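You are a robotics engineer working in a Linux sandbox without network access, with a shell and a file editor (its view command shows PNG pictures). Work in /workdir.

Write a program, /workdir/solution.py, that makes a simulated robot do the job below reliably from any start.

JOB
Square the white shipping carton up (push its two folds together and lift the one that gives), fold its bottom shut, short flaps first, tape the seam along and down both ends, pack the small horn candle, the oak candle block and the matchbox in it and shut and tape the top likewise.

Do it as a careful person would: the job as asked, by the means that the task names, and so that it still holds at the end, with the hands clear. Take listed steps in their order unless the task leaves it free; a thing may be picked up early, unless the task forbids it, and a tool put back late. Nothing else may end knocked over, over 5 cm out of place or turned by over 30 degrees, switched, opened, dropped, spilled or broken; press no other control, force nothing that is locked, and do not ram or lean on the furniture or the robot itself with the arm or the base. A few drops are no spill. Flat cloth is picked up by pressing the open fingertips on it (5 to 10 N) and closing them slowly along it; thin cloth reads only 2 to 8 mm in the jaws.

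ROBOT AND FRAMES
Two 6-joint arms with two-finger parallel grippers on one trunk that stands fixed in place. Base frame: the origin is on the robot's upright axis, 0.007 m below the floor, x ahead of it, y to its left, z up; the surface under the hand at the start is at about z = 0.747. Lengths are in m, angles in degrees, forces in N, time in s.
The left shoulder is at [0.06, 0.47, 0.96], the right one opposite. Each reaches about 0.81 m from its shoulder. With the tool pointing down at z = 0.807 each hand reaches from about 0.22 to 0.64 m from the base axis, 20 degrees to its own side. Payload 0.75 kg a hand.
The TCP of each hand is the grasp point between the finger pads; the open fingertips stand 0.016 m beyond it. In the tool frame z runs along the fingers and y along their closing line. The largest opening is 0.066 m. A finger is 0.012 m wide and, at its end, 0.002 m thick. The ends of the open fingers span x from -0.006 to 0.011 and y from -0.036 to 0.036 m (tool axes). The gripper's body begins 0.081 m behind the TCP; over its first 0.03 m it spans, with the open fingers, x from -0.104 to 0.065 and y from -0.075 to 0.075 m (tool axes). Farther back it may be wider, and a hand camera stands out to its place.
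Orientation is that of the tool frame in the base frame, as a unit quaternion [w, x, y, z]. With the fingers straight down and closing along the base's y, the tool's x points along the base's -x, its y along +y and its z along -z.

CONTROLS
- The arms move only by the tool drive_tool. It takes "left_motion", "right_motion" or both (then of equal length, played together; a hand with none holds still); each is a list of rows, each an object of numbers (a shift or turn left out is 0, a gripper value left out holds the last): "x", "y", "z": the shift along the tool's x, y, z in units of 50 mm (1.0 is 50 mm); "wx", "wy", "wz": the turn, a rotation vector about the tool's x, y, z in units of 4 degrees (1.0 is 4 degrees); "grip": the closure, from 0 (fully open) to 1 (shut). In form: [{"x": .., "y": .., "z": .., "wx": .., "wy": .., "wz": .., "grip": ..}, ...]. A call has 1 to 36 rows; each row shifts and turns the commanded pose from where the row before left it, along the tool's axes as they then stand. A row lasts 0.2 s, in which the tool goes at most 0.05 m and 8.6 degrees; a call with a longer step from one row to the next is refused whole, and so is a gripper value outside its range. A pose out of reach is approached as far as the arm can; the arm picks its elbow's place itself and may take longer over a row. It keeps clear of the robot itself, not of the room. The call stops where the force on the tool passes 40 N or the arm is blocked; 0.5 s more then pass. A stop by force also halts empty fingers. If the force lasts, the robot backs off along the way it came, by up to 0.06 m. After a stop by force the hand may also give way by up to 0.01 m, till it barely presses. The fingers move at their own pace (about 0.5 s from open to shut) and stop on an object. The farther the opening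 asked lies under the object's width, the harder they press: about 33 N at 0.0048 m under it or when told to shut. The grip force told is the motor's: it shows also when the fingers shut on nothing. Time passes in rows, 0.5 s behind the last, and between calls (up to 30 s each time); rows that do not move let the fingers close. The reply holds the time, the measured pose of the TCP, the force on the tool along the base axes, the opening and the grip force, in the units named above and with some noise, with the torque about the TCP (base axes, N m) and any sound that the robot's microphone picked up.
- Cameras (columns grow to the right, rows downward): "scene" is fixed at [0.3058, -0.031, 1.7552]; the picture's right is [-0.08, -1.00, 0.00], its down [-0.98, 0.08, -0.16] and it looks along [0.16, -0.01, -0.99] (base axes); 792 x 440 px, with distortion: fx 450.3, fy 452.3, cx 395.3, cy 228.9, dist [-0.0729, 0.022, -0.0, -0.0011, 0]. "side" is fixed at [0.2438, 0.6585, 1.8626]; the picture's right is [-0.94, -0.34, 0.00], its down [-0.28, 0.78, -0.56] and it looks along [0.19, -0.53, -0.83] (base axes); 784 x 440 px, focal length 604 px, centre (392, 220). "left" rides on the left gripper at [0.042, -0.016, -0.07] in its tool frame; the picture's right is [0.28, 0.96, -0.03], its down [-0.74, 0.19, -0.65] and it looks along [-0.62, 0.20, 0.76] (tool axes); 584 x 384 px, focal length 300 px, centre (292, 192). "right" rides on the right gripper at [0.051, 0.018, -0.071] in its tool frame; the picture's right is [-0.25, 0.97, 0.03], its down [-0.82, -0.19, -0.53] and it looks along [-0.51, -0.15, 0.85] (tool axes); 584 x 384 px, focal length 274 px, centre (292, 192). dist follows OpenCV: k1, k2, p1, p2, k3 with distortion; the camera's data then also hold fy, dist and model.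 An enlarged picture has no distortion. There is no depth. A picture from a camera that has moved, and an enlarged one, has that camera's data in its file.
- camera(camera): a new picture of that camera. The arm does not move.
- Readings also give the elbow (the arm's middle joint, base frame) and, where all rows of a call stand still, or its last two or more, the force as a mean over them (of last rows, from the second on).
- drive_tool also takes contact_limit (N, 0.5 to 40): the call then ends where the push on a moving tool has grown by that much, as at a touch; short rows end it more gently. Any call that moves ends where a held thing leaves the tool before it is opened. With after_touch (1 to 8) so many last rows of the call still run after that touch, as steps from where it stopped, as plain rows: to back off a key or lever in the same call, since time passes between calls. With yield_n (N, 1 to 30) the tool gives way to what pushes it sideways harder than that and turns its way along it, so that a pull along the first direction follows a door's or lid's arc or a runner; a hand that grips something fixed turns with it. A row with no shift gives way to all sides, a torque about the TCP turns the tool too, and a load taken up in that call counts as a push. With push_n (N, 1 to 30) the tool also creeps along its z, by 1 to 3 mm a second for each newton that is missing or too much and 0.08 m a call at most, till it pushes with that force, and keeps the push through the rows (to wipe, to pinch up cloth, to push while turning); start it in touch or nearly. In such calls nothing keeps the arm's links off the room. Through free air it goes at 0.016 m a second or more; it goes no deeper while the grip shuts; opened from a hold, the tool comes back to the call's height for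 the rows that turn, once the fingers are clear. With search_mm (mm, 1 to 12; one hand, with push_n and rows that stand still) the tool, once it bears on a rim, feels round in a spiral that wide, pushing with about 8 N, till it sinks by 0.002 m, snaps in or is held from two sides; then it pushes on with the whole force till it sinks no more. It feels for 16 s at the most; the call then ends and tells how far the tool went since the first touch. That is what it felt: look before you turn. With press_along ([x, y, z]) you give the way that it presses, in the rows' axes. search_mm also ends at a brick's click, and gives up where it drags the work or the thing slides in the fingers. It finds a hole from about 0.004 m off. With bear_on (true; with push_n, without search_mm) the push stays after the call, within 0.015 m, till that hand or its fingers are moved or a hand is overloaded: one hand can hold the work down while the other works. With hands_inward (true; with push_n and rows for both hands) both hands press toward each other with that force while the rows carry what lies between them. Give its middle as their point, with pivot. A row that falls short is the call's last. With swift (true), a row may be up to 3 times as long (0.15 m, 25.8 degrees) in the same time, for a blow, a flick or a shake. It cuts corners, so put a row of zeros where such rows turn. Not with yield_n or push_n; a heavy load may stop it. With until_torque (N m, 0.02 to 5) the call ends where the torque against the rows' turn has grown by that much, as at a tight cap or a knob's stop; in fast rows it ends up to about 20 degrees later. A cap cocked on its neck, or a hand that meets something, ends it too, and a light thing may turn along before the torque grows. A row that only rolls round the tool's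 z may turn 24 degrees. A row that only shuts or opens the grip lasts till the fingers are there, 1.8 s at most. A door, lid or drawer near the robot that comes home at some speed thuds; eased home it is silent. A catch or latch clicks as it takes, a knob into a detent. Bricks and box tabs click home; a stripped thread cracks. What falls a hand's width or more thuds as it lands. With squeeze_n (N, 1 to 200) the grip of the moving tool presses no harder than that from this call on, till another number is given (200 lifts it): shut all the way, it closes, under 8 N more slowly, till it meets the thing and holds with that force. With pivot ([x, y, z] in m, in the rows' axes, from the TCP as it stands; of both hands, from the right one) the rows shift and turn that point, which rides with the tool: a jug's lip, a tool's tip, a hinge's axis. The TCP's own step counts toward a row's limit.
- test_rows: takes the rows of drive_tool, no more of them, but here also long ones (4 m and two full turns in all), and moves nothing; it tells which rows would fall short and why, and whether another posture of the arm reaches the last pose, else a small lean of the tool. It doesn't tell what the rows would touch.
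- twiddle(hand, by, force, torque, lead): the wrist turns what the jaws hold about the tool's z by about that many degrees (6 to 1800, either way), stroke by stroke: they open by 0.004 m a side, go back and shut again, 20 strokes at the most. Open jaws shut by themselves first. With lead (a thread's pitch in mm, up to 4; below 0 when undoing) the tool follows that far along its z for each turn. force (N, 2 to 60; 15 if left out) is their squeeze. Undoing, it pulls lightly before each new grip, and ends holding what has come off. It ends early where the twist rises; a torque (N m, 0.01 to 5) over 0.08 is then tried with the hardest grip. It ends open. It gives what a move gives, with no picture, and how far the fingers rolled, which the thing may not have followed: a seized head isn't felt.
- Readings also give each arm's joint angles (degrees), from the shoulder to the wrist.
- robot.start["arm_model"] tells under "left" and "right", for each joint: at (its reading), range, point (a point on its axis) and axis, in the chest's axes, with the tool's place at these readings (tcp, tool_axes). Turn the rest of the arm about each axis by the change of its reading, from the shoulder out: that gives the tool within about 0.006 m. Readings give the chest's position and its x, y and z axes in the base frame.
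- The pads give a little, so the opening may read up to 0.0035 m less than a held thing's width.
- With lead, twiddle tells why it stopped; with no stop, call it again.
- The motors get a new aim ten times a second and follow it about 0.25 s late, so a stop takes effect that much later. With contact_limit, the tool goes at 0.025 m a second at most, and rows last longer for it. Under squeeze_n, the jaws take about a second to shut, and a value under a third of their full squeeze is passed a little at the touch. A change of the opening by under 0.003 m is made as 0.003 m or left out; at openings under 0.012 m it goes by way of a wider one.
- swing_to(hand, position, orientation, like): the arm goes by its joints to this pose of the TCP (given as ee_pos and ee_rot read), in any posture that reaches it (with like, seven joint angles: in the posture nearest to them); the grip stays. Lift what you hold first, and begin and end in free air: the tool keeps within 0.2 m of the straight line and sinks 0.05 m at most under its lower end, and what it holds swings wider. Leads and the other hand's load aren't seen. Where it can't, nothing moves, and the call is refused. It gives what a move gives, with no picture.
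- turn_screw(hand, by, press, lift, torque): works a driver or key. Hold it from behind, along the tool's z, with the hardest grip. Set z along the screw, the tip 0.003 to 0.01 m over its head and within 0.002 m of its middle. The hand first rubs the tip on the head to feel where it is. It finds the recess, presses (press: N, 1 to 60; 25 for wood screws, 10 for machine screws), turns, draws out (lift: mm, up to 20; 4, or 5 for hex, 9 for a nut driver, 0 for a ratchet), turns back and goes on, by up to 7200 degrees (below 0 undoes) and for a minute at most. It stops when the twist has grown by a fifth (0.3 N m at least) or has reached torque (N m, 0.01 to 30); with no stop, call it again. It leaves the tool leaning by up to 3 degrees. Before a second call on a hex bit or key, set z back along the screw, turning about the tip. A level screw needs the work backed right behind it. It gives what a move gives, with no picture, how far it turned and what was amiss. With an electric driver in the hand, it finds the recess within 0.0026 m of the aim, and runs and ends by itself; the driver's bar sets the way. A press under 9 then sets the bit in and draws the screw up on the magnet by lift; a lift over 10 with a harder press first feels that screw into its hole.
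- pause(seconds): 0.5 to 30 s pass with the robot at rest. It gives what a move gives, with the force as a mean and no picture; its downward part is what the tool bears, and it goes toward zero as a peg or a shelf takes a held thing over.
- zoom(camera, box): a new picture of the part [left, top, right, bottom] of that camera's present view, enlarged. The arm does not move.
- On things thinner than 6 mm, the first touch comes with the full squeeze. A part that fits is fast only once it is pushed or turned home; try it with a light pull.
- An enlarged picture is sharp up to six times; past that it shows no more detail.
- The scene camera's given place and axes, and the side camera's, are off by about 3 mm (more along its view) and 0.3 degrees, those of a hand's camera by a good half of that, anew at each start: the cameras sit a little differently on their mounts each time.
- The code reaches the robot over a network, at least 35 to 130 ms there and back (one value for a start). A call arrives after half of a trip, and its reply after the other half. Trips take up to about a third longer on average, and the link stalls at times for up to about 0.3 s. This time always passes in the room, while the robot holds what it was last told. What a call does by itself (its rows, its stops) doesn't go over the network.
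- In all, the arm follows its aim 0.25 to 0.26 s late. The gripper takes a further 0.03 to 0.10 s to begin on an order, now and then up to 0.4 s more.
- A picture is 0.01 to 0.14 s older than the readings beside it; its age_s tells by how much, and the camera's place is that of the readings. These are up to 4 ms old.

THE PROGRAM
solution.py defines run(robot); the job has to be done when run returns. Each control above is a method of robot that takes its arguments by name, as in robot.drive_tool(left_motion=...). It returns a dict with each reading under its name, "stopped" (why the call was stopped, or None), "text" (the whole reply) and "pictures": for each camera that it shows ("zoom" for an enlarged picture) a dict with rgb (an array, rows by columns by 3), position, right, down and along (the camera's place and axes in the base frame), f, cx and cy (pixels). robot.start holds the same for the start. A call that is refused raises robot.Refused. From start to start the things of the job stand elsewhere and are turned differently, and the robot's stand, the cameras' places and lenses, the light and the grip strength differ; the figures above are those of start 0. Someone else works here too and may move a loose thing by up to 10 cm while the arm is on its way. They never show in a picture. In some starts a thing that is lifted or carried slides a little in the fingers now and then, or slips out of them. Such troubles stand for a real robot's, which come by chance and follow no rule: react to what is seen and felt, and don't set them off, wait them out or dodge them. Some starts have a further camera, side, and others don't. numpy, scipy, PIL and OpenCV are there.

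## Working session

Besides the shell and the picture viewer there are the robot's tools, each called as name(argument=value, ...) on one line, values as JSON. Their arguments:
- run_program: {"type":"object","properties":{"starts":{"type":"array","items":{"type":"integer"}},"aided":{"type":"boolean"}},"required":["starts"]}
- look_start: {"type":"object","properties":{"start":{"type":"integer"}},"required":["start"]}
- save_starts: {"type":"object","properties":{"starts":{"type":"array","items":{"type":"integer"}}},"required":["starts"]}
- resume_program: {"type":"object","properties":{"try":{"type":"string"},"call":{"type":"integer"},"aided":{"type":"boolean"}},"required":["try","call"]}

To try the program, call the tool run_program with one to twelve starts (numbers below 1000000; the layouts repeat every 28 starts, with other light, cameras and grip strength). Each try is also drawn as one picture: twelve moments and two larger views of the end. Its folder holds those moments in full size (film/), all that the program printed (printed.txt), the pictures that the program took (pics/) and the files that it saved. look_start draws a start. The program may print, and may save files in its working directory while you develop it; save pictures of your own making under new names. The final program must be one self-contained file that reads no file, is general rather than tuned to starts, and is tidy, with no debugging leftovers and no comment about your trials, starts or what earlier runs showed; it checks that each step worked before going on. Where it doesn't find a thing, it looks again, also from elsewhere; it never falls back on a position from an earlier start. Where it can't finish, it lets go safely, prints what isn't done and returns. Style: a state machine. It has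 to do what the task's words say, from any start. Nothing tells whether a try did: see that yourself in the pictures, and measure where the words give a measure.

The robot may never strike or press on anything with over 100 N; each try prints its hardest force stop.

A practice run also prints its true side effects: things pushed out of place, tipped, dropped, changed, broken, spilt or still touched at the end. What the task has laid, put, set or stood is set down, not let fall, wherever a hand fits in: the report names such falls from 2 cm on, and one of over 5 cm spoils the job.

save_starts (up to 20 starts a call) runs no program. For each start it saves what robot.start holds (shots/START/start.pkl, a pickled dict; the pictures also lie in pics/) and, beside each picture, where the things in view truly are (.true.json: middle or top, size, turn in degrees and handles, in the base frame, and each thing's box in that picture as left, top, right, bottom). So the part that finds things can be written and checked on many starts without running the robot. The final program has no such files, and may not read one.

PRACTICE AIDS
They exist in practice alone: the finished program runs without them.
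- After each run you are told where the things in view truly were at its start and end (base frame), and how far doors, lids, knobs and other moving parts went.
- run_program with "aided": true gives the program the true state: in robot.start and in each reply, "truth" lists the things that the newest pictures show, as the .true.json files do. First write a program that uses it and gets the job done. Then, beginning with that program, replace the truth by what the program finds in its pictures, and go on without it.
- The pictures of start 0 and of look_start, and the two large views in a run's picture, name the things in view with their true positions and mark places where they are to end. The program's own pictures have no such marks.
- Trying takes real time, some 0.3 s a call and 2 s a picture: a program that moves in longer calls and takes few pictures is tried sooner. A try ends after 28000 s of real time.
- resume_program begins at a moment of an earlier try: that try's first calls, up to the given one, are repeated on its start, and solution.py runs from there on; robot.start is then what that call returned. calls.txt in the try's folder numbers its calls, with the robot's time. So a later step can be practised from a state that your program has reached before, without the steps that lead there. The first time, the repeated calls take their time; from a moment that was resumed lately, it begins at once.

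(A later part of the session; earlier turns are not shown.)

```bash
cd /workdir && cat src/55_hands.py src/25_things.py exp/j1.py
```

```text
# ---------------------------------------------------------------- handling

PAD = vec(0.004, 0, 0)             # where the fingers pinch a flap
HEEL = vec(0.011, 0, 0.016)        # the corner of a leaning fingertip that touches down
TOE = vec(-0.003, 0, 0.016)        # and the one that leads
GRASP_LEANS = 25, 15, 35


def shoved(box, balls, step, rub):
    """The poses that a box on the table goes through while these balls push it, step by step.

    `rub` is how far from its middle it rubs on the table, as a share of its half diagonal.
    """
    centre, R, half = box
    gyration = half[:2] @ half[:2] * rub ** 2
    for k in itertools.count():
        local = level((balls[:, :3] + step * k - centre) @ R)
        nearest = np.clip(local, -half, half)
        depths = balls[:, 3] - np.linalg.norm(local - nearest, axis=1)
        i = depths.argmax()
        if 0 < depths[i] < balls[i, 3]:
            normal = unit(nearest[i] - local[i])
            lever = cross(nearest[i], normal)[2]
            slide = depths[i] / (1 + lever ** 2 / gyration)
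            centre, R = centre + R @ normal * slide, rot_z(slide * lever / gyration) @ R
        yield Box(centre, R, half)


class Hands(Watch):
    """Chooses among ways of doing a thing, and takes and puts down loose things."""

    def merit(self, runs, but=None):
        """How many degrees of the joints, or millimetres of room, runs of way points have to spare."""
        plans = {arm: arm.plan(run) for arm, run in runs.items()}
        worst = min(easy for easy, _ in plans.values())
        if worst < -20:
            return worst
        balls = [[arm.balls(q, way.opening) for q, way in zip(plans[arm][1], run)] for arm, run in runs.items()]
        gaps = [ball_gap(a, b) - 0.005 for a, b in zip(*balls)] if len(balls) == 2 else []
        swept = np.vstack([b[7:] for path in balls for b in path])
        gaps += [box_gap(swept, [PLATFORM]) - 0.003, ball_gap(swept, self.clutter(but))]
        if but:
            gaps.append(box_gap(swept, self.carton.boxes))
        return min(worst, 1000 * min(gaps))

    def choose(self, build, options, but=None):
        """The merit of the first options with which build() gives easy runs, or else of the best, and the options."""
        tried = []
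        for option in itertools.product(*options):
            tried.append((self.merit(build(*option), but), option))
            if tried[-1][0] > 4:
                break
        return max(tried, key=lambda t: t[0])

    def approach(self, build, *options, kind=None):
        """Brings the hands to where the runs of build() begin and looks again from there; gives the runs."""
        for _ in range(4):
            merit, option = self.choose(build, options, kind)
            if merit < -25:
                raise Trouble('the work is out of reach')
            runs = build(*option)
            self.reach(runs)
            if kind:
                self.see_thing(kind, *runs)
            else:
                self.glance(*runs)
            runs = build(*option)
            if all(norm(run[0].p - arm.way.p) < 0.02 and angle_between(run[0].R, arm.way.R) < 12
                   for arm, run in runs.items()):
                return runs
        raise Trouble('the work does not stay in its place')

    def descend(self, runs, speed=0.06):
        """Goes exactly to the second way points of the runs and slowly on through the rest."""
        self.move(part(runs, 0, 2))
        self.settle(*runs)
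        self.move(part(runs, 2), speed)

    def grasp_run(self, arm, thing, *option):
        way = thing.grasp(*option)
        return {arm: [backed(way, 0.09), backed(way, 0.04), way, backed(way, 0, Z * 0.085)]}

    def pick(self, arm, kind, *options):
        runs = self.approach(lambda *option: self.grasp_run(arm, self.things[kind], *option), *options, kind=kind)
        self.descend(part(runs, 0, 3))
        self.jaws(0, arm, squeeze_n=kind.squeeze)
        thing = self.things[kind]
        askew = wrap(bearing(arm.way.R[:, 1]) - bearing(thing.R[:, 1]) - kind.turns[0], 90)
        arm.grip, arm.busy = thing.nudged(vec(0, 0, 0, askew, 0)).gripped(*arm.way[:2]), True
        self.check_grip(arm)
        self.move({arm: arm.shifted(Z * 0.085)}, 0.06)
        self.check_grip(arm)

    def holds(self, arm):
        return arm.grip is not None and abs(arm.width - arm.grip.width) < 0.011

    def check_grip(self, arm):
        if not self.holds(arm):
            raise Trouble('the %s is not in the jaws' % arm.grip.name)

    def release(self, arm):
        arm.grip, arm.busy = None, False
        self.jaws(min(OPEN, arm.width + 0.016), arm, squeeze_n=200)

    def laying_run(self, arm, thing):
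        way = placed(thing.centre, thing.R @ arm.grip.R.T, at=arm.grip.centre)
        return {arm: [backed(way, 0, Z * 0.085), way]}

    def put(self, arm, thing):
        """Lays what the arm holds down in the pose of `thing`."""
        runs = self.laying_run(arm, thing)
        self.reach(runs)
        self.check_grip(arm)
        self.move(runs, 0.06)
        self.things[type(thing)] = thing
        self.release(arm)
        self.move({arm: [backed(arm.way, 0.03), backed(arm.way, 0.03, Z * 0.06)]})

    def put_back(self, arm):
        home = self.things[type(arm.grip)]
        poses = [home.nudged(vec(0, 0, 0, turned, 0)) for turned in (0, 5, -5, 10, -10)]
        self.put(arm, *self.choose(lambda pose: self.laying_run(arm, pose), [poses], type(home))[1])

    def shove(self, box_now, cost, stances, kind=None):
        """Pushes a boxy thing over the table with shut fingertips, to the cheapest pose; gives that pose."""
        box = box_now()

        def build(arm, stance, start, stroke):
            centre, R, _ = box_now()
            point = level(centre + R @ start) + Z * self.table
            first = placed(point, leaning(heading(bearing(point - arm.shoulder) + stance[1] * arm.sign), stance[0]), 0, at=HEEL)
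            last = backed(first, 0, R @ stroke)
            return {arm: [backed(first, 0, Z * 0.085), backed(first, 0, Z * 0.045), first, last,
                          backed(last, 0, Z * 0.085 - R @ stroke * 0.1)]}

        pushes = []
        starts = np.vstack([rectangle(*box.half[:2] + gap, 0, [1, 1]) for gap in (0.014, 0.035)]).reshape(-1, 3)
        for arm, start, stance in itertools.product(self.arms, starts, stances):
            first = build(arm, stance, start, ZERO)[arm][2]
            easy, path = arm.plan([first])
            balls = arm.balls(path[0], 0.0) if easy > 0 else None
            if balls is None or box_gap(balls, [box]) < 0.005:
                continue
            balls = balls[balls[:, 2] - balls[:, 3] / 2 < box.centre[2] + box.half[2]]
            for step in (heading(toward) * 0.003 for toward in range(0, 360, 15 if kind else 30)):
                if step @ start < 0:
                    poses = enumerate(shoved(box, balls, box.R @ step, 1.2 if kind else 0.58))
                    pushes += [(cost(pose) + 0.0003 * k, pose, (arm, stance, start, step * k))
                               for k, pose in itertools.islice(poses, 9, 25 + int(box.half[0] * 290), 3)]
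        for price, pose, option in sorted(pushes, key=lambda push: push[0]):
            if price > cost(box):
                break
            rim = pose.centre + rectangle(*pose.half[:2], 0, [1, 1]).reshape(-1, 3) @ pose.R.T
            if (self.ground.margin(rim).min() > -0.02 and box_gap(self.clutter(kind), [pose]) > 0
                    and not (kind and box_distance(rim, self.carton.boxes).min() < 0.015)
                    and self.merit(build(*option), kind) > -4):
                self.descend(self.approach(lambda: build(*option), kind=kind))
                return pose
        raise Trouble('there is no way to push it to a better place')

    def let_go(self):
        """Lays down what the hands carry, and takes them off the work."""
        for arm in self.arms:
            self.anchor(arm)
        for arm in self.arms:
            if not self.holds(arm):
                self.release(arm)
                self.move({arm: backed(arm.way, 0.03, Z * 0.03)}, 0.06)
        for arm in self.arms:
            if self.holds(arm):
                self.put_back(arm)


# ---------------------------------------------------------------- the loose things

PLAIN, DARK, RED, PALE, BROWN = ZERO, vec(-1, 0.3, 0), vec(0, 1, -0.2), vec(0.7, -0.7, 0), vec(-0.5, 1, -0.4)


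def ring(centre, radius, count):
    """Strokes anticlockwise round a level circle."""
    angles = np.linspace(0, 360, 5 * count, endpoint=False).reshape(count, 5, 1)
    return centre + radius * (X * cos(angles) + Y * sin(angles))


def rectangle(half_x, half_y, height, counts):
    return strokes_round([(half_x * x, half_y * y, height) for x, y in ((-1, -1), (1, -1), (1, 1), (-1, 1))], counts * 2)


def flanks(spine, eye, count):
    """Strokes along both sides of a round body as the eye sees it; the spine's rows are (x, y, z, radius)."""
    curve = CubicSpline(np.linspace(0, 1, len(spine)), spine)
    steps = np.linspace(0.02, 0.98, 5 * count)
    points, radii = curve(steps)[:, :3], curve(steps)[:, 3:]
    side = np.cross(curve(steps, 1)[:, :3], eye - points)
    side *= radii / np.linalg.norm(side, axis=1)[:, None]
    return np.vstack([points + side, (points - side)[::-1]]).reshape(-1, 5, 3)


class Thing:
    """A loose thing. Its measures are in mm, from the spot on the table under its grasp."""

    name = ''
    symmetry = 360    # the turn after which it looks the same
    shell = None      # balls (x, y, z, radius) that fill it
    breadth = 0       # between the jaws
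    fingertips = 0, 0 # how far ahead of its spot and how high they take it
    turns = (0,)      # the ways round in which a hand can take it
    play = (10,)      # by how many degrees the open jaws may stand askew
    shy = 0           # by how many mm for each such degree they then stay back
    squeeze, weight, balance = 12, 0.5, ZERO
    size_spread = 0.06
    look_alikes = (0, 0), (0, -7), (0, 7)   # shifts along x and turns that a fit may mistake
    sure = 0.58       # the support with which it counts as seen

    def __init__(self, centre, R, size=1.0):
        self.centre, self.R, self.size = centre, R, size

    def parts(self, eye):
        """Pairs of strokes and of how their inside differs in colour; the most telling first."""
        raise NotImplementedError

    def at(self, local):
        return self.centre + local @ self.R.T * (self.size / 1000)

    @cached_property
    def ink(self):
        return np.vstack([np.tile(ink, (len(strokes), 1)) for strokes, ink in self.parts(Z * 1000)])

    @cached_property
    def balls(self):
        return np.c_[self.at(self.shell[:, :3]), self.shell[:, 3] * self.size / 1000]

    @property
    def box(self):
        low, high = (self.shell[:, :3] - self.shell[:, 3:]).min(axis=0), (self.shell[:, :3] + self.shell[:, 3:]).max(axis=0)
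        return Box(self.at((low + high) / 2), self.R, (high - low - 4) * self.size / 2000)

    @property
    def width(self):
        return self.breadth * self.size / 1000

    def outline(self, eye):
        return self.at(np.vstack([strokes for strokes, _ in self.parts((eye - self.centre) @ self.R * 1000)]))

    def visible(self, strokes, eye):
        return np.ones(len(strokes), bool)

    def grasp(self, turned, lean, roll=0):
        """The way point at which the open jaws stand round it."""
        askew = min((wrap(turned - square, 180) for square in self.turns), key=abs)
        toward, along = (heading(bearing(self.R[:, 0]) + turned - off) for off in (0, askew))
        opening = min(OPEN, self.width + 0.026)
        ahead, height = (vec(*self.fingertips) - [self.shy * max(0, abs(askew) - 8), 0]) / 1000
        return placed(self.centre + along * ahead + Z * (height + abs(sin(roll)) * (opening / 2 - 0.01)),
                      turn(toward, roll) @ leaning(toward, lean), opening)

    def carried(self, p, R):
        """From a frame with this origin and these axes into the base frame."""
        return type(self)(p + R @ self.centre, R @ self.R, self.size)

    def gripped(self, p, R):
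        return self.carried(-p @ R, R.T)

    def nudged(self, x):
        """Shifted by x[:3], turned by x[3] and grown by x[4]."""
        return type(self)(self.centre + x[:3], turn(Z, x[3]) @ self.R, self.size + x[4])


class Horn(Thing):
    name, breadth, fingertips, turns = 'horn candle', 35, (0, 7), (-8,)
    play = (20,)
    look_alikes = (0, 0), (0.014, 8), (-0.014, -8), (0.028, 16)
    shell = np.array([(42, -0.5, 22, 20), (20, -0.5, 20.5, 18.7), (0, 0.5, 18.5, 17.2), (-23.5, 5.5, 16.2, 14.8),
                      (-44, 16, 13.2, 12), (-59.3, 28.8, 10.2, 9.2), (-71.5, 44, 6.8, 6), (-80, 61, 3.5, 2.5)])

    def parts(self, eye):
        x, y, z, radius = self.shell[0]
        mouth = ring(ZERO, radius, 8) @ np.array([Y, Z, X]) + (x, y, z)
        return [(flanks(self.shell, eye, 9), DARK), (mouth[:4], PLAIN)]


class Block(Thing):
    name, symmetry, breadth, fingertips, turns = 'candle block', 90, 54, (10, 12), (0, 90, 180, 270)
    play = ()
    look_alikes = (0, 0), (0, 22), (0, 45), (0, -22)
    shell = np.array([(x, y, 22, 15) for x in (-14, 14) for y in (-14, 14)])

    def parts(self, eye):
        return [(ring(Z * 36, 18.3, 12), DARK), (rectangle(27, 27, 36, [4, 4]), PLAIN)]


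class Matchbox(Thing):
    name, symmetry, breadth, fingertips, turns = 'matchbox', 180, 48, (-8, 7), (0, 180)
    play, shy = (10, 23), 0.85
    shell = np.array([(x, y, 11, 13) for x in (-27, -9, 9, 27) for y in (-13, 13)])

    def parts(self, eye):
        return [(rectangle(32, 19, 22, [5, 3]), PALE), (rectangle(37.5, 24, 22, [4, 3]), PLAIN)]


class Gun(Thing):
    """The tape gun lies on its side plate; x runs from its handle toward its roller."""

    name, breadth, fingertips, size_spread = 'tape gun', 24, (10, 11), 0.001
    squeeze, weight, balance = 200, 4.5, vec(62, 5, 29)
    lean = 38   # so taken, the handle's tail bears on the hand and the gun cannot droop
    roll, roller = vec(77, 27, 0), vec(183.5, -34, 0)
    shell = np.array([(x, 0, 29, 16) for x in range(-97, 12, 20)]
                     + [(77 + 29 * cos(a), 27 + 29 * sin(a), 29, 27) for a in range(0, 360, 45)]
                     + [(x, y, z, 13) for x, y in ((183, -34), (165, -45), (160, -15)) for z in (15, 43)]
                     + [(134, -13, 29, 25), (97, -28, 29, 20)])

    def parts(self, eye):
        side = 1 if eye[2] > 29 else -1
        face = Z * (29 + 24 * side)
        view = unit((eye - Z * 29) * (Y + Z))
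        handle = flanks([(x, 0, 29, 6 + 6 * abs(view[2]) + 11 * abs(view[1])) for x in (-106, 8)], eye, 7)
        hub, roll, roller = (ring(centre + face, radius, count)[::side, ::side] for centre, radius, count in (
            (self.roll, 37.5, 14), (self.roll, 54, 14), (self.roller, 12, 6)))
        return [(hub, RED), (handle, RED), (roll, PLAIN), (roller, DARK)]


GOODS = Horn, Block, Matchbox

AID=set(open('/workdir/exp/aid.txt').read().split())
def mm(v): return (np.asarray(v)*1e3).round().astype(int)
def cdiff(C,T): return f"d{mm(C.centre-T.centre)} r{np.degrees(log_rot(C.R@T.R.T)).round().astype(int)} c{C.corner-T.corner:.0f} f{(C.folds-T.folds)[T.upper].round().astype(int)}"
class Dev(Job):
    off=ZERO; state=''
    def say(s,*a): log(f'{s.robot.n} t{s.robot.clock:.0f}',*a)
    def true(s,guess):
        T=truecarton(s.robot,guess); return T and T.moved(np.eye(3),ZERO,s.off)
    def look_round(s):
        super().look_round(); T=s.true(s.carton)
        if T is None and 'c' in s.robot.truth: m=s.robot.moved; s.robot.moved=-1; T=s.true(s.carton); s.robot.moved=m
        if T: s.off=s.carton.centre-T.centre
        s.say('flat',cs(s.carton),'off',mm(s.off),'table',round(s.table,4),list(s.stands))
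    def recognise(s,views,guesses,aloft=False):
        f=super().recognise(views,guesses,aloft); T=s.true(f.shape); dump((s.state,'see',views,guesses,T,f.shape,s.table),'sights.pkl')
        s.say(' see',cs(T or f.shape),f'{f.support:.2f}/{f.count}',cdiff(f.shape,T) if T else '')
        return f._replace(shape=T) if T and 'carton' in AID else f
    def hand_views(s,*a): s.hv=super().hand_views(*a); return list(s.hv)
    def room_views(s,*a): s.rv=super().room_views(*a); return list(s.rv)
    def glance(s,*arms):
        g=s.carton
        if 'carton' in AID: s.hand_views(*arms); s.room_views(g.centre)
        else: super().glance(*arms)
        T=s.true(s.carton); dump((s.state,'glance',s.hv+s.rv,[g],T,s.carton,s.table),'sights.pkl')
        if T and 'carton' in AID: s.carton=T
        if np.abs(g.corners()-s.carton.corners()).max()>.004: s.say(' glance moved',cdiff(s.carton,g),cdiff(s.carton,T) if T else '')
    def thing_note(s,tag,kind):
        t=s.robot.truth.get(TN[kind]); a=s.things[kind]
        if t and norm(a.centre-truething(kind,t).centre-s.off)<.0035 and tag!='refind': return
        s.say(' ',tag,kind.__name__,mm(a.centre),round(bearing(a.R[:,0])),tdiff(a,truething(kind,t),s.off) if t else '')
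    def see_thing(s,kind,arm):
        g=s.things[kind]; super().see_thing(kind,arm); dump((kind,s.hv,g,s.things[kind],s.robot.truth.get(TN[kind]),s.off),'things.pkl')
        if s.robot.truth: s.thing_note('close',kind)
    def find(s,kind,near=None):
        super().find(kind,near)
        if s.robot.truth or near is not None: s.thing_note('find' if near is None else 'refind',kind)
    def choose(s,build,options,but=None):
        r=super().choose(build,options,but)
        import sys
        if sys._getframe(1).f_code.co_name=='approach' and r[0]<0: s.say('  tight',round(r[0]),[getattr(o,'name',o) for o in r[1]])
        return r
    def move(s,ways,*a,**k):
        super().move(ways,*a,**k)
        if 'probe' in AID and s.state=='tape' and s.right in ways and s.left.busy and s.right.grip: s.probe()
    def probe(s):
        r=s.right; C=s.carton; u=C.lengthwise(X); F=np.array([u,cross(Z,u),Z]); G=r.grip.carried(*r.pose()); tq=F@r.torque
        v=s.room_views(C.lid,.25); t=s.robot.truth.get(TN[Gun]); T=s.true(C); dump((v,G),'probe.pkl')
        c=(vec(*t['centre'])+s.off-G.centre)@G.R*1e3-(42,17,29); h=(vec(*t['handles'][0])+s.off-G.centre)@G.R*1e3-(-53,0,29)
        s.say('  probe',mm(F@(G.at(Gun.roller+Z*29)-C.lid)),'T',tq.round(2),'w',r.width,'gun',c.round().astype(int),h.round().astype(int),t['at']==s.robot.n,'lid',T and mm(F@(T.lid-C.lid)))
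    def see_gun(s,*a):
        g=s.right.grip; super().see_gun(*a); p,R=s.right.pose()
        if 'gun' in AID: s.look_at(g.carried(p,R).at(Gun.roller*.7),.25,50); s.hv=s.hv+Job.hand_views(s,s.right)
        t=s.robot.truth.get(TN[Gun]); dump((s.hv+s.rv,g,s.right.grip,(p,R),t,s.off,s.carton),'guns.pkl'); s.say(' gun',t)
def run(robot):
    rec=Rec(robot); name='take_stock'
    if robot.start.get('clock',0)>0:
        job,name=next((j,n) for f in sorted(glob.glob('/workdir/runs/*_start'+os.getcwd().split('start')[-1]+'/state_*.pkl'),key=lambda f:(abs(float(f.split('_')[-1][:-4])-robot.start['clock']))) for j,n in loadall(f)); job.robot=rec
        job.wait(.5)
        for a in job.arms: job.anchor(a)
    else: job=Dev(rec)
    state=getattr(job,name); count={}; fails=0
    while state:
        name=job.state=state.__name__; key=name,job.carton and job.carton.upper; count[key]=count.get(key,0)+1
        if 'stop_'+name in AID or count[key]>{'clear':9,'pack':6,'align':6,'flare':5}.get(name,2): break
        job.say(name); job.attempts[job.attempt(state)]+=1
        if name!='take_stock':
            keep=job.survey; job.survey=[v for v in keep[:4]]; dump((job,name),f'state_{rec.n}_{name}_{rec.clock}.pkl'); job.survey=keep
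        try: state=state()
        except Trouble as e:
            job.say('TROUBLE',str(e)[:150],[f.name for f in traceback.extract_tb(e.__traceback__)][2:]); fails+=1
            if fails>2: break
            try: job.let_go(); job.see_carton()
            except Exception: log(traceback.format_exc()[-300:]); break
        except Exception: log(traceback.format_exc()[-700:]); break
    job.say('END')
```

```bash
cd /workdir && cat src/30_vision.py; cat tools/env.py tools/dry.py tools/b.sh tools/ed.py; ls exp tools
```

```text
# ---------------------------------------------------------------- seeing

# Turns log RGB into brightness and two colour channels. Colour counts more, as shadows leave it alone.
CONTRAST = np.array([[1 / 3, 1 / 3, 1 / 3], [1.3, -1.3, 0], [0.6, 0.6, -1.2]], np.float32)
LOGARITHM = np.log(np.arange(256, dtype=np.float32) + 14)


def sample(image, pixels, outside=0):
    flat = pixels.reshape(-1, pixels.shape[-2], 2).astype(np.float32)
    values = cv2.remap(image, flat, None, cv2.INTER_LINEAR, borderValue=outside)
    return values.reshape(pixels.shape[:-1] + image.shape[2:])


class Stand:
    """How a fixed camera truly sits."""

    def __init__(self):
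        self.error = np.zeros(6)


class View:
    """A picture, with its camera's place and the parts that the arms hide."""

    def __init__(self, picture, carrier, arms):
        self.carrier = carrier
        self.rgb = np.ascontiguousarray(picture['rgb'], np.uint8)
        self.focal = vec(picture['f'], picture.get('fy', picture['f']))
        self.middle = vec(picture['cx'], picture['cy']) - 0.5
        self.distortion = picture.get('dist')
        position = vec(*picture['position'])
        axes = frame(vec(*picture['along']), x=vec(*picture['right']))
        if isinstance(carrier, Arm):
            p, R = carrier.read_pose
            position, axes, self.q = R.T @ (position - p), R.T @ axes, carrier.read
        self.mount = position, axes
        self.postures = [(arm, arm.read, arm.width) for arm in arms]
        self.place()
        self.mask()

    def place(self):
        position, axes = self.mount
        if isinstance(self.carrier, Arm):
            p, R = self.carrier.true_pose(self.q)
            self.eye, self.axes = p + R @ (position + self.carrier.eye_error), R @ axes
        else:
            self.eye, self.axes = position + self.carrier.error[:3], exp_rot(self.carrier.error[3:]) @ axes
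        return self.eye

    def project(self, points):
        local = (points - self.eye) @ self.axes
        flat = local[..., :2] / np.maximum(local[..., 2:], 1e-3)
        if self.distortion is not None:
            k1, k2, p1, p2 = self.distortion[:4]
            square = np.minimum(np.sum(flat ** 2, axis=-1, keepdims=True), 2)
            flat = (flat * (1 + k1 * square + k2 * square ** 2 + 2 * (flat @ [p2, p1])[..., None])
                    + square * [p2, p1])
        return np.clip(flat * self.focal + self.middle, -2e4, 2e4)

    def mask(self):
        hidden = np.zeros(self.rgb.shape[:2], np.uint8)
        rim = np.array([d for d in itertools.product((-1, 0, 1), repeat=3) if any(d)], float)
        rim /= np.linalg.norm(rim, axis=1)[:, None]
        for arm, q, width in self.postures:
            balls = arm.balls(q, width)
            own = arm is self.carrier
            for part in FINGER_PARTS if own else FINGER_PARTS + ARM_PARTS:
                points = balls[part, None, :3] + rim * (balls[part, None, 3:] + (0.003 if own else 0.008))
                points = points[(points - self.eye) @ self.axes[:, 2] > 0.01]
                if len(points):
                    cv2.fillConvexPoly(hidden, cv2.convexHull(self.project(points).astype(np.int32)), 1)
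        self.free = 1 - hidden.astype(np.float32)

    def shows(self, points):
        return sample(self.free, self.project(points)) > 0.99

    @lru_cache(maxsize=28)
    def blurred(self, sigma):
        return cv2.GaussianBlur(cv2.transform(cv2.LUT(self.rgb, LOGARITHM), CONTRAST), (0, 0), sigma)

    def edges(self, shape, spread):
        """Looks for each visible stroke of a shape's outline, about `spread` metres to either side.

        Gives the strokes' indices, their normals, where their middles are seen and how clearly.
        """
        strokes = shape.outline(self.eye)
        pixels = self.project(strokes)
        chord = pixels[:, -1] - pixels[:, 0]
        length = np.linalg.norm(chord, axis=1)
        index = np.flatnonzero(shape.visible(strokes, self.eye) & self.shows(strokes).all(axis=1) & (length > 3))
        if not len(index):
            return index, np.zeros((0, 2)), np.zeros((0, 2)), np.zeros(0)
        pixels, normal = pixels[index], (chord[:, ::-1] * [1, -1])[index] / length[index, None]
        width = max(1.0, spread * self.focal[0] / norm(strokes[index].mean(axis=(0, 1)) - self.eye))
        blur = float(np.clip(2 ** np.round(np.log2(width / 5)), 0.7, 4))
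        steps = np.arange(-np.ceil(4 * width / blur) - 4, np.ceil(4 * width / blur) + 5) * blur / 2
        grid = pixels[:, :, None] + steps[:, None] * normal[:, None, None]
        profile = sample(self.blurred(blur), grid).mean(axis=1)
        free = sample(self.free, grid).min(axis=1) > 0.99
        change = profile[:, 6:] - profile[:, :-6]
        ink = np.broadcast_to(shape.ink, (len(strokes), 3))[index, None]
        size = np.linalg.norm(change, axis=2) * np.where(np.sum(change * ink, axis=2) < 0, 0.3, 1)
        before, here, after = size[:, :-2], size[:, 1:-1], size[:, 2:]
        peak = (here >= before) & (here > after) & free[:, :-8] & free[:, 8:]
        strength = peak * here ** 2 / (here ** 2 + 0.12 ** 2)
        offset = steps[4:-4] + blur / 4 * (after - before) / np.maximum(2 * here - before - after, 1e-6) * peak
        best = np.arange(len(index)), np.argmax(strength * np.exp(-0.5 * (offset / width) ** 2), axis=1)
        return index, normal, pixels.mean(axis=1) + offset[best][:, None] * normal, strength[best]


Fit = namedtuple('Fit', 'shape support count error')


def fit(views, build, sigma, spread):
    """Moves the shape build(x) onto the edges in the views; x has the prior spread `sigma`.

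    Gives the shape, the share of its visible outline that is borne out, how many strokes
    that outline has, and how unsure x remains.
    """
    sigma = np.array(sigma, float)
    x = np.zeros(len(sigma))

    def misfit(values):
        shape = build(values * sigma)
        return np.concatenate([
            np.sum((view.project(shape.outline(view.place())[index]).mean(axis=1) - seen) * normal, axis=1)
            for view, (index, normal, seen, _) in zip(views, found)])

    for reach in np.r_[np.geomspace(spread, 0.001, int(2.5 * np.log(spread / 0.001)) + 2), 0.001]:
        shape = build(x * sigma)
        scales = [view.focal[0] / norm(view.place() - shape.centre) for view in views]
        found = [view.edges(shape, reach) for view in views]
        strength = np.concatenate([f[3] for f in found])
        noise = np.concatenate([np.full(len(f[0]), np.hypot(0.4, 0.4 * reach * s)) for f, s in zip(found, scales)])
        residual = misfit(x) / noise
        jacobian = np.column_stack([(misfit(x + d * 0.01) / noise - residual) / 0.01 for d in np.eye(len(x))])
        step = np.zeros(len(x))
        for _ in range(6):
            weighted = jacobian.T * strength / (1 + (residual + jacobian @ step) ** 2) / 2
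            information = weighted @ jacobian + np.eye(len(x))
            step = -np.linalg.solve(information, weighted @ residual + x)
        x = x + step
    support = np.sum(strength / (1 + (residual + jacobian @ step) ** 4 / 30)) / max(len(strength), 1)
    return Fit(build(x * sigma), support, len(strength), np.sqrt(np.diag(np.linalg.inv(information))) * sigma)


def calibrate(views, carton):
    """Finds the arms' and the cameras' errors from their views of the flat carton."""
    carriers = list(dict.fromkeys(view.carrier for view in views))
    priors = [ARM_ERRORS if isinstance(c, Arm) else np.repeat([0.004, 0.006], 3) for c in carriers]
    sigma = [vec(0.03, 0.03, 0.015, 6, 0.3)] + priors

    def build(x):
        place, *errors = np.split(x, np.cumsum([len(s) for s in sigma])[:-1])
        for carrier, error in zip(carriers, errors):
            carrier.error = error
        return Carton.lying(carton.centre + place[:3], bearing(carton.R[:, 0]) + place[3], carton.corner + place[4])

    return fit(views, build, np.concatenate(sigma), 0.03)


def fit_carton(views, carton, spread, loose=1.0, aloft=False):
    """Fits the carton's pose; `loose` tells how far its walls and flaps may have swung."""
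    folds = np.full((2, 4), 3.0)
    folds[carton.upper] = 10
    rocking = vec(0.002, 1.5, 1.5) * (4 if aloft else 1)
    return fit(views, carton.nudged, np.r_[spread * 2, spread * 2, rocking, 8, 6 * loose, folds.ravel() * loose], spread)


# A plan of the table, in which things are searched for.
CELL = 0.003
PLAN = np.stack(np.meshgrid(np.arange(0.14, 0.8, CELL), np.arange(-0.85, 0.9, CELL), 0, indexing='ij'), -1)[:, :, 0]


def cells(points):
    """The columns and rows of points in the plan."""
    return ((points - PLAN[0, 0]) / CELL)[..., 1::-1]


def disc(radius):
    return cv2.getStructuringElement(cv2.MORPH_ELLIPSE, (2 * round(radius / CELL) + 1,) * 2)


def plan_pictures(views, height, blur=0.7):
    """What each view shows of a level plane, and where it shows it."""
    for view in views:
        pixels = view.project(PLAN + Z * height)
        yield sample(view.blurred(blur), pixels), (sample(view.free, pixels) > 0.99).astype(np.float32)


def find_flat(views, table):
    """The two ways in which the flat carton may lie on the whitest rectangle of its size."""
    total, weight = 0, 0.3
    for colours, shown in plan_pictures(views, table + 0.01):
        white = colours @ Carton.ink
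        if shown.sum() > 2000:
            low, high = np.percentile(white[shown > 0], [15, 93])
            total = total + shown * np.clip((white - low) / max(high - low, 0.3) - 0.55, -0.4, 0.4)
            weight = weight + shown
    white = (total / weight).astype(np.float32)
    offsets = np.stack(np.mgrid[-95:96, -95:96], -1) * CELL
    reachable = (PLAN[..., 0] > 0.28) & (PLAN[..., 0] < 0.62) & (np.abs(PLAN[..., 1]) < 0.45)
    found = []
    for yaw in range(-150, 30, 5):
        beyond = np.max(np.abs(offsets @ turn(Z, yaw)[:2, :2]) - [(LENGTH + WIDTH) / 2, HALF_WALL + FLAP], axis=2)
        inside, around = beyond < 0, (beyond > 0) & (beyond < 0.04)
        score = cv2.filter2D(white, -1, inside / inside.sum() - 0.8 * around / around.sum()) * reachable
        found.append((score.max(), yaw, PLAN.reshape(-1, 3)[score.argmax()]))
    _, yaw, centre = max(found, key=lambda f: f[0])
    return [Carton.lying(centre + Z * (table + FLAT_HEIGHT), yaw + k, FLAT_CORNER) for k in (0, 180)]


def fit_thing(views, thing, spread, lift=0.001):
    views = [view for view in views if view.shows(thing.balls[None, :, :3]).any()] or views[:1]
    return fit(views, thing.nudged, [spread * 2, spread * 2, lift, 15, thing.size_spread], spread)


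def refit(views, thing):
    """The best of the fits from the thing's pose and from those that look much like it."""
    return max((fit_thing(views, thing.nudged([*thing.R[:, 0] * slide, turned, 0]), 0.004)
                for slide, turned in thing.look_alikes), key=lambda found: found.support)


def match_scores(views, strokes, ink, table, yaws):
    """How well level strokes match the views at each yaw and each spot of the plan."""
    total, weight = 0, 1.0
    for colours, shown in plan_pictures(views, table + strokes[..., 2].mean()):
        inked = cv2.morphologyEx(colours @ ink.astype(np.float32), cv2.MORPH_CLOSE, disc(0.006))
        slope = np.stack(np.gradient(cv2.GaussianBlur(inked, (0, 0), 0.9)))
        shown = cv2.erode(shown, disc(0.009))
        total = total + slope * shown / (np.hypot(*slope) + 0.06)
        weight = weight + shown
    slopes = total / weight
    inward = np.cross(Z, strokes[:, -1] - strokes[:, 0])
    inward = np.repeat(inward / np.linalg.norm(inward, axis=1)[:, None], 5, axis=0)
    half = int(np.linalg.norm(strokes, axis=2).max() / CELL) + 2
    scores = []
    for yaw in yaws:
        Q = turn(Z, yaw)
        stencil = np.zeros((2 * half + 1, 2 * half + 1, 2), np.float32)
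        spots = np.round(strokes.reshape(-1, 3) @ Q.T / CELL).astype(int) + half
        np.add.at(stencil, (spots[:, 0], spots[:, 1]), (inward @ Q.T)[:, :2] / len(inward))
        scores.append(sum(cv2.filter2D(slopes[k], -1, stencil[..., k]) for k in (0, 1)))
    return np.array(scores, np.float32)


def blot_scores(views, balls, table, region, yaws):
    """How well a round body matches what is darker and redder than the wood, at each yaw and spot of the plan."""
    shades = [np.zeros(region.shape, np.float32)]
    for colours, shown in plan_pictures(views, table + balls[:, 2].mean()):
        if shown[region].sum() > 1000:
            brown = colours @ BROWN.astype(np.float32)
            shades.append(np.where(shown > 0, brown - np.median(brown[region & (shown > 0)]), np.float32(9)))
    shades = np.sort(shades, axis=0)
    shade = np.take_along_axis(shades, np.sum(shades < 9, axis=0)[None] // 2, axis=0)[0].clip(0, 0.4) * region
    offsets = np.stack(np.mgrid[-42:43, -42:43], -1).reshape(-1, 2) * CELL
    spine = CubicSpline(np.linspace(0, 1, len(balls)), balls)(np.linspace(0.1, 1, 30))
    scores = []
    for yaw in yaws:
        beyond = (cdist(offsets @ turn(Z, yaw)[:2, :2], spine[:, :2]) - spine[:, 3]).min(axis=1).reshape(85, 85)
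        inside, around = beyond < 0, (beyond > 0.003) & (beyond < 0.02)
        scores.append(cv2.filter2D(shade, -1, inside / inside.sum() - around / around.sum()))
    return np.array(scores)


def search(views, kind, table, region):
    """The best fit of a thing of this kind within a region of the plan."""
    model = kind(ZERO, np.eye(3))
    yaws = np.arange(0, kind.symmetry, 9)
    if kind is Horn:
        scores = blot_scores(views, model.balls, table, region, yaws)
    else:
        parts = model.parts(Z * 9000)
        scores = sum(match_scores(views, strokes / 1000, ink, table, yaws) for strokes, ink in parts if ink is parts[0][1])
    scores *= region
    found = []
    while len(found) < 60 and not any(f.support > kind.sure for f in found):
        best, *spot = np.unravel_index(scores.argmax(), scores.shape)
        centre = PLAN[tuple(spot)]
        rough = fit_thing(views, kind(centre + Z * table, turn(Z, yaws[best])), 0.006)
        found.append(refit(views, rough.shape) if rough.support > 0.3 else rough)
        distance = np.linalg.norm(PLAN - centre, axis=2)
        scores[:, distance < 0.04] *= 0.9
        scores[(np.abs(wrap(yaws - yaws[best], kind.symmetry)) < 46)[:, None, None] & (distance < 0.015)] = 0
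    return max(found, key=lambda f: f.support)


class Ground:
    """Where the table is bare, or will be once the loose things are gone, and where it is plain."""

    def __init__(self, views, table, flat):
        beside = box_distance(PLAN.reshape(-1, 3) + Z * table, flat.boxes).reshape(PLAN.shape[:2])
        around = (beside > 0.015) & (beside < 0.085)
        pictures = list(zip(views, plan_pictures(views, table)))
        tints = []
        for view, (colours, shown) in pictures:
            wood = np.vstack([c[(s > 0) & around] for v, (c, s) in pictures if v.carrier is view.carrier])
            if len(wood) > 200:
                tints.append(np.where(shown[..., None] > 0, colours[..., 1:] - np.median(wood[:, 1:], axis=0), 9))
        tints = np.array(tints)
        order = np.argsort(np.linalg.norm(tints, axis=3), axis=0)
        pick = np.take_along_axis(order, np.sum(tints[..., 0] < 9, axis=0)[None] // 3, axis=0)
        tint = cv2.medianBlur(np.take_along_axis(tints, pick[..., None], axis=0)[0].astype(np.float32), 3)
        bare = ((np.linalg.norm(tint, axis=2) < 0.3) | (beside < 0.008)).astype(np.uint8)
        outlines = cv2.findContours(cv2.morphologyEx(bare, cv2.MORPH_OPEN, disc(0.006)), cv2.RETR_EXTERNAL,
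                                    cv2.CHAIN_APPROX_SIMPLE)[0]
        self.bare = cv2.drawContours(bare * 0, [max(outlines, key=cv2.contourArea)], 0, 1, cv2.FILLED)
        cloth = cv2.morphologyEx((tint[..., 1] < -0.95).astype(np.uint8), cv2.MORPH_OPEN, disc(0.015))
        cloth = cv2.morphologyEx(cloth, cv2.MORPH_CLOSE, disc(0.045)) * (1 - bare)
        self.bare[cloth > 0] = 0
        heaps = PLAN[::6, ::6][cv2.erode(cloth, disc(0.015))[::6, ::6] > 0] + Z * (table + 0.022)
        self.heaps = np.c_[heaps, np.full(len(heaps), 0.022)]
        self.plain = (cv2.morphologyEx(tint, cv2.MORPH_GRADIENT, disc(0.075)).max(axis=2) < 0.3) & (tint[..., 0] < 9)
        self.room = None
        self.add([])

    def add(self, things):
        """Counts the places of these loose things as bare."""
        for thing in things:
            for ball in thing.balls:
                cv2.circle(self.bare, cells(ball[:3]).astype(int).tolist(), int((ball[3] + 0.012) / CELL), 1, cv2.FILLED)
        inside, outside = (cv2.distanceTransform(part, cv2.DIST_L2, 5) for part in (self.bare, 1 - self.bare))
        self.room = (inside - outside) * CELL

    def margin(self, points):
        """How far the points lie inside the bare part."""
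        return sample(self.room, cells(points)[None], -0.1)[0]
import builtins,glob,pickle,sys,time,os,json
for _f in sorted(glob.glob('/workdir/src/*.py')): exec(compile(open(_f).read(),_f,'exec'))
np.set_printoptions(precision=4,suppress=True,linewidth=200)
def draw(v,shapes,scale=1,tag='',crop=None):
    im=cv2.resize(np.ascontiguousarray(v.rgb[...,::-1]),None,fx=scale,fy=scale,interpolation=cv2.INTER_CUBIC); v.place()
    for c in cv2.findContours(cv2.resize((v.free<.5).astype(np.uint8),im.shape[1::-1]),0,2)[0]: cv2.polylines(im,[c],1,(255,0,255),1)
    for s,col in zip(shapes,[(0,255,0),(0,255,255),(255,255,0),(0,0,255),(255,0,0)]*3):
        st=s.outline(v.eye); ok=s.visible(st,v.eye)
        for p in v.project(st[ok])[:,::2].reshape(-1,2): cv2.circle(im,tuple(((p+.5)*scale-.5).round().astype(int).tolist()),0 if scale<1.4 else 1,col,-1)
    if crop:
        c=(v.project(shapes[0].centre)+.5)*scale; im=cv2.getRectSubPix(im,(crop,crop),tuple(np.clip(c,0,3000).tolist()))
    cv2.putText(im,tag,(2,12),0,.45,(0,255,255)); return im
def mont(ims,cols,size=None,out='/workdir/v/a.jpg'):
    size=size or ims[0].shape[1::-1]; ims=[cv2.resize(i,size,interpolation=cv2.INTER_AREA) for i in ims]; ims+=[ims[0]*0]*(-len(ims)%cols)
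    cv2.imwrite(out,np.vstack([np.hstack(ims[i:i+cols]) for i in range(0,len(ims),cols)]),[1,93])
exec(compile(open('/workdir/exp/dev2.py').read(),'/workdir/exp/dev2.py','exec')); log=print
LAY=pickle.load(open('/workdir/shots/lay.pkl','rb'))
def start(s): return type('R',(),dict(start=pickle.load(open(f'/workdir/shots/{s}/start.pkl','rb'))))
def rect(v,O,e1,e2,r1,r2,res,dots=True):
    g1,g2=np.meshgrid(np.arange(r1[0],r1[1],res),np.arange(r2[0],r2[1],res)); v.place()
    im=np.ascontiguousarray(sample(v.rgb,v.project(O+g1[...,None]*e1+g2[...,None]*e2))[...,::-1])
    for a in range(int(np.ceil(r1[0]*100)),int(r1[1]*100)+1):
        for b in range(int(np.ceil(r2[0]*100)),int(r2[1]*100)+1):
            if dots: cv2.circle(im,(round((a/100-r1[0])/res),round((b/100-r2[0])/res)),3 if a==b==0 else 1 if a%5==b%5==0 else 0,(255,255,0),-1)
    return im
def survey(s,run='044'): return loadall(glob.glob(f'/workdir/runs/{run}_start{s}/survey.pkl')[0])[0]
def truth0(s):
    T={t['name']:t for t in LAY[s%28]['things']}
    if os.path.exists('/workdir/shots/more.pkl'): T=dict(pickle.load(open('/workdir/shots/more.pkl','rb')).get(s%28,{}),**T)
    return T
SURV=[('044',s) for s in (2,5,12,13,14,17,19,26)]+[('045',s) for s in (40,41,42,33)]
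def offset(b,s): return level(b.carton.centre-LAY[s%28]['flat'][0]-.185*LAY[s%28]['flat'][1])
class Dev(Job): pass
exec(open('/workdir/tools/env.py').read())
class FakeGround:
    def __init__(s,T,O):
        t=T.get('folded blue t-shirt'); s.y=t['centre'][1]-.12 if t else .25
        s.plain=(PLAN[...,1]>s.y+.31)&(PLAN[...,0]>.33)&(PLAN[...,0]<.65)
        s.room=np.minimum(s.y-PLAN[...,1],PLAN[...,0]-.27)
        g=PLAN[::6,::6].reshape(-1,3); g=g[(abs(g-t['centre'])[:,:2]<[.1,.08]).all(1)] if t else g[:0]; s.heaps=np.c_[g+Z*(O[2]+.022),np.full(len(g),.022)]
    def margin(s,p): return s.y-p[:,1]
    def add(s,t): pass
class Dry(Job):
    def __init__(s,n):
        super().__init__(start(n)); s.n=n; s.rows=0; s.reset(); O,u,a=LAY[n%28]['flat']; s.table=O[2]; T=truth0(n)
        s.carton=Carton.lying(O+u*.185+Z*FLAT_HEIGHT,bearing(u),FLAT_CORNER); s.ground=FakeGround(T,O)
        s.things={k:truething(k,T[TN[k]]) for k in TN if TN[k] in T}
        if Gun not in s.things: s.things[Gun]=Gun(O+u*.5,turn(Z,bearing(u)+90))
        for a in s.arms: a.width=OPEN
    def reset(s): s.worst={}
    def note(s,k,v): s.worst[k]=min(s.worst.get(k,999),round(v))
    def play(s,steps,**o):
        n=len(next(iter(steps.values()))); s.rows+=n+3; free=sys._getframe(1).f_code.co_name in('sweep','wring')
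        for i in range(n):
            for a,st in steps.items():
                if not free: s.note('jump',-np.degrees(np.abs(st[i][0]-a.q).max()))
                a.q,a.way=st[i]; a.read=a.q
                if a.way.opening is not None: a.width=max(a.way.opening,a.grip.width if a.grip else .003)
                if not free: s.note('ease'+a.name[0],ease(a.q)); s.note('elb'+a.name[0],np.degrees(a.q[2]))
            if i%2 and i<n-1: continue
            B=[a.balls(a.q) for a in s.arms]; s.note('arms',1e3*ball_gap(*B)); B=np.vstack([b for b,a in zip(B,s.arms) if a in steps])
            s.note('plat',1e3*box_gap(B,[PLATFORM])); s.note('table',1e3*((B[:,2]-B[:,3]).min()-s.table))
            if sys._getframe(1).f_code.co_name=='sweep': s.note('box',1e3*box_gap(B,s.carton.boxes))
        return True
    def wait(s,t): s.rows+=t*5
    def anchor(s,a): pass
    def holds(s,a): return a.grip is not None
    def hand_views(s,*a): return []
    def room_views(s,*a): return []
    def see_thing(s,*a): pass
    def see_flat(s,g): s.carton=g
    def shove(s,*a): s.last=p=super().shove(*a); s.worst['opt'].append(f'shove {p.centre[:2].round(2)} {bearing(p.R[:,0]):.0f}'); s.note('jump',-99); return p
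    def find(s,k,near): s.things[k]=k(level(s.last.centre)+Z*s.table,s.last.R,1)
    def glance(s,*a): pass
    def recognise(s,v,g,aloft=0): return Fit(g[0],1,100,None)
    def choose(s,build,options,but=None):
        r=super().choose(build,options,but)
        if sys._getframe(1).f_code.co_name=='approach': s.worst.setdefault('opt',[]).append((round(r[0]),*[getattr(o,'name',o) for o in r[1]]))
        return r
LIM=dict(jump=-22,easel=-1,easer=-1,elbl=37,elbr=37,arms=8,plat=4,table=-8,box=5)
def dry(n,first='clear',only=None):
    j=Dry(n); st=getattr(j,first); out=[]
    for _ in range(40):
        if not st: break
        j.reset(); name=st.__name__
        try: st=st()
        except Trouble as e: out.append(f"{name} FAIL {e} {j.worst.get('opt')} L{traceback.extract_tb(e.__traceback__)[1].lineno}"); break
        bad={k:v for k,v in j.worst.items() if k in LIM and v<LIM[k]}
        if bad or only: out.append(f"{name} {bad} {j.worst.get('opt','')}".replace("'",''))
    print(n,round(j.rows/5),'s',' | '.join(out))
if __name__=='__main__':
    for n in sys.argv[1:]: dry(int(n),only=len(sys.argv)==2)
#!/bin/bash
# b.sh [exp file]: builds solution.py from src (+ dev harness + experiment)
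cd /workdir; if [ -z "$1" ]; then cat src/*.py > solution.py; else cat src/*.py exp/dev2.py "$@" > solution.py; fi; python3 -m py_compile solution.py; wc -l solution.py
import re
def sub(f,a,b,n=1):
    p='/workdir/'+f; s=open(p).read()
    assert s.count(a)>=1,(f,a[:60]); assert n==0 or s.count(a)==n,(f,a[:60],s.count(a))
    open(p,'w').write(s.replace(a,b))
def between(f,a,b,new):
    p='/workdir/'+f; s=open(p).read(); assert s.count(a)==1,(f,a,s.count(a)); i=s.index(a); j=s.index(b,i+1) if b else len(s)
    open(p,'w').write(s[:i]+new+s[j:])
H,M,C,T,V,B,W,N,J=['src/'+x+'.py' for x in('00_head','10_motion','20_carton','25_things','30_vision','40_body','50_watch','55_hands','60_job')]
exp:
aid.txt
dev.py
dev2.py
e1.py
e2.py
e3.py
e4.py
e5.py
e6.py
e7.py
f1.py
f10.py
f11.py
f12.py
f2.py
f3.py
f4.py
f5.py
f6.py
f7.py
f8.py
f9.py
g1.py
g10.py
g11.py
g2.py
g3.py
g4.py
g5.py
g6.py
g7.py
g8.py
g9.py
h1.py
h2.py
j1.py
lib.py

tools:
b.sh
calfit.py
calls.py
calmodel.py
dry.py
dryall.sh
ed.py
env.py
fric.py
fric2.py
jerr.py
last.sh
layouts.py
mk.sh
mont.py
more.py
plot.py
rect.py
scan1.py
smoke.py
tapelog.py
x.sh
```

```bash
cd /workdir && cat exp/dev2.py tools/tapelog.py tools/calls.py; ls runs | tail -8; ls runs/048_start114 runs/048_start114/film | head -50
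```

```text
import pickle, json, builtins, glob, copy, time, os, io, traceback
from scipy.optimize import least_squares
np.set_printoptions(precision=4, suppress=True, linewidth=220)
def log(*a):
    with open('log.txt','a') as f: builtins.print(*a,file=f)
class _P(pickle.Pickler):
    def persistent_id(s,o):
        if isinstance(o,type) and globals().get(o.__name__) is o: return o.__name__
        if isinstance(o,Rec): return 'ROBOT'
class _U(pickle.Unpickler):
    def persistent_load(s,n): return globals().get(n)
def dump(o,name):
    with open(name,'ab') as f: _P(f).dump(o)
def loadall(name):
    o=[]
    with open(name,'rb') as f:
        while 1:
            try: o.append(_U(f).load())
            except EOFError: return o
def unpack(r):
    return dict(r,pictures={n:dict(p,rgb=cv2.imdecode(p['rgb'],1)) for n,p in r['pictures'].items()})
class Rec:
    """records every call; keeps the newest truth"""
    def __init__(s,robot):
        s.robot=robot; s.start=robot.start; s.Refused=robot.Refused; s.truth={}; s.clock=0; s.n=0; s.note('start',{},robot.start)
    def note(s,name,kw,r):
        s.clock=r.get('clock',s.clock)
        for t in r.get('truth') or []: s.truth[t['name'].replace('white shipping carton','').strip() or 'c']=dict(t,at=s.n)
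        if name in('drive_tool','swing_to'): s.moved=s.n
        if r.get('stopped') and 'contact_limit' not in kw: log('STOPPED',s.n,s.clock,r['stopped'][:130])
        ex=[l for l in r['text'].split('\n') if l.strip() and not l.startswith(('left_','right_','chest','clock','stop','taken')) and 'joints allow' not in l and 'cx and cy' not in l]
        if ex and name!='start': log('  !',s.n,' | '.join(ex)[:200])
        if not isinstance(s.robot,Replay):
            dump((name,{k:v for k,v in kw.items() if 'motion' not in k},dict(r,pictures={n:dict(p,rgb=cv2.imencode('.png',np.asarray(p['rgb']),[16,1])[1]) for n,p in (r.get('pictures') or {}).items()})),'rec.pkl')
    def __getattr__(s,name):
        if name=='moved': return 0
        if name.startswith('__'): raise AttributeError(name)
        def call(**kw):
            r=getattr(s.robot,name)(**kw); s.n+=1; s.note(name,kw,r); return r
        return call
class Replay:
    replay=True
    class Refused(Exception): pass
    def __init__(s,folder,at=1): s.L=loadall(folder+'/rec.pkl'); s.start=unpack(s.L[0][2]); s.i=at
    def __getattr__(s,name):
        def call(**kw):
            n,_,r=s.L[s.i]; assert n==name,(s.i,n,name); s.i+=1; return unpack(r)
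        return call
WN=['front','right','back','left']
def truecarton(rec,guess):
    T={n:t for n,t in rec.truth.items() if t['at']>rec.moved}
    names=['c','right wall','back wall','left wall']+[f'{w} {e} flap' for e in('bottom','top') for w in WN]
    if sum(n in T for n in names)<3: return None
    folds=guess.folds.copy(); th=guess.corner
    for i,n in enumerate(names):
        if n in T and i>3: folds.flat[i-4]=T[n]['now']
        elif n in T and i: th=180-T[n]['now'] if i==2 else T[n]['now']
    mk=lambda x: Carton(guess.centre+x[:3],exp_rot(x[3:])@guess.R,th,folds)
    def res(x):
        C=mk(x); B=C.boxes; return np.concatenate([B[i].centre-T[n]['centre'] for i,n in enumerate(names) if n in T]+[C.flap((i-4)%4,(i-4)//4).hinge-T[n]['pivot'] for i,n in enumerate(names) if n in T and i>3]+[x[3:]*1e-4])
    return mk(least_squares(res,np.zeros(6)).x)
def cs(C): return f"{(C.centre*1e3).round().astype(int)} y{bearing(C.R[:,0]):.0f} th{C.corner:.0f} {C.folds.round().astype(int).ravel()}"

def _gs(s): return dict(s.__dict__,rgb=cv2.imencode('.png',s.rgb,[16,1])[1],free=cv2.imencode('.png',s.free.astype(np.uint8))[1])
def _ss(s,d):
    s.__dict__.update(d); s.rgb=cv2.imdecode(s.rgb,1); s.free=cv2.imdecode(s.free,0).astype(np.float32)
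View.__getstate__=_gs; View.__setstate__=_ss
TN={Horn:'small horn candle',Block:'oak candle block',Matchbox:'matchbox',Gun:'red tape gun'}
def truething(kind,t):
    G=vec(*t['centre']); y=t['yaw']
    if kind is Horn: k=t['size'][2]/.125; return Horn(G+(heading(y)*-.019+heading(y-90)*.020-Z*.014)*k,turn(Z,y-90),k)
    if kind is Gun: return Gun(G-heading(y)*.042+heading(y-90)*.017-Z*.029,turn(Z,y))
    return kind(G-Z*t['size'][2]/2,turn(Z,y),t['size'][1]*1e3/kind.breadth)
def tdiff(a,t,off=ZERO): return f"{((a.centre-t.centre-off)@t.R*1e3).round(1)} y{wrap(bearing(a.R[:,0])-bearing(t.R[:,0]),a.symmetry):.1f} k{a.size/t.size:.3f}"
exec(open('/workdir/tools/env.py').read())
for run in sys.argv[1:]:
    L=loadall(f'/workdir/runs/{run}/rec.pkl')
    for views,g0,g,(p,R),t,off,C in loadall(f'/workdir/runs/{run}/guns.pkl'):
        arm=[a for a,_,_ in views[0].postures][1]; u=C.lengthwise(X); F=np.array([u,cross(Z,u),Z]); print(run,'w',arm.width)
        for i in range(t['at']+1,min(len(L),t['at']+34)):
            if L[i][0]!='drive_tool': continue
            p0=arm.read.copy(); arm.take(L[i][2])
            if np.abs(p0-arm.read).max()<.003: continue
            r=F@(arm.point(g.at(Gun.roller+Z*29))-C.lid)
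            print(i,(r*1e3).round(1),'F',(F@arm.force).round(),'T',(F@arm.torque).round(2),[l for l in L[i][2]['text'].split('\n') if 'heard' in l])
            if r[2]>.09: break
exec(open('/workdir/tools/env.py').read())
L=loadall(glob.glob(f'/workdir/runs/{sys.argv[1]}/rec.pkl')[0])
for i in range(int(sys.argv[2]),int(sys.argv[3])+1):
    n,k,r=L[i]
    if n in('drive_tool','swing_to') or (n=='pause' and k['seconds']>1): print(i,n[:2],r['clock'],*[f"{h[0]}{(vec(*r[h+'_ee_pos'])*1e3).round().astype(int)} F{vec(*r[h+'_ft_force']).round().astype(int)} w{r[h+'_width']*1e3:.1f}" for h in (sys.argv[4:] or('left','right'))],(r['stopped'] or '')[:50])
047_start117
047_start120
048_start114
048_start115
048_start120
048_start121
049_start115
050_start115
runs/048_start114:
calls.txt
film
film.png
guns.pkl
log.txt
pics
printed.txt
rec.pkl
sights.pkl
solution.py
state_112_stand_up_235.8.pkl
state_137_square_268.5.pkl
state_161_fold_short_303.3.pkl
state_181_fold_long_347.5.pkl
state_221_tape_416.3.pkl
state_271_turn_over_517.3.pkl
state_64_clear_127.2.pkl
state_76_clear_153.2.pkl
state_89_align_178.3.pkl
state_89_clear_178.3.pkl
state_89_open_up_178.3.pkl
things.pkl

runs/048_start114/film:
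00_0s.png
01_24s.png
02_42s.png
03_72s.png
04_122s.png
05_157s.png
06_186s.png
07_254s.png
08_302s.png
09_406s.png
10_478s.png
11_569s.png
```

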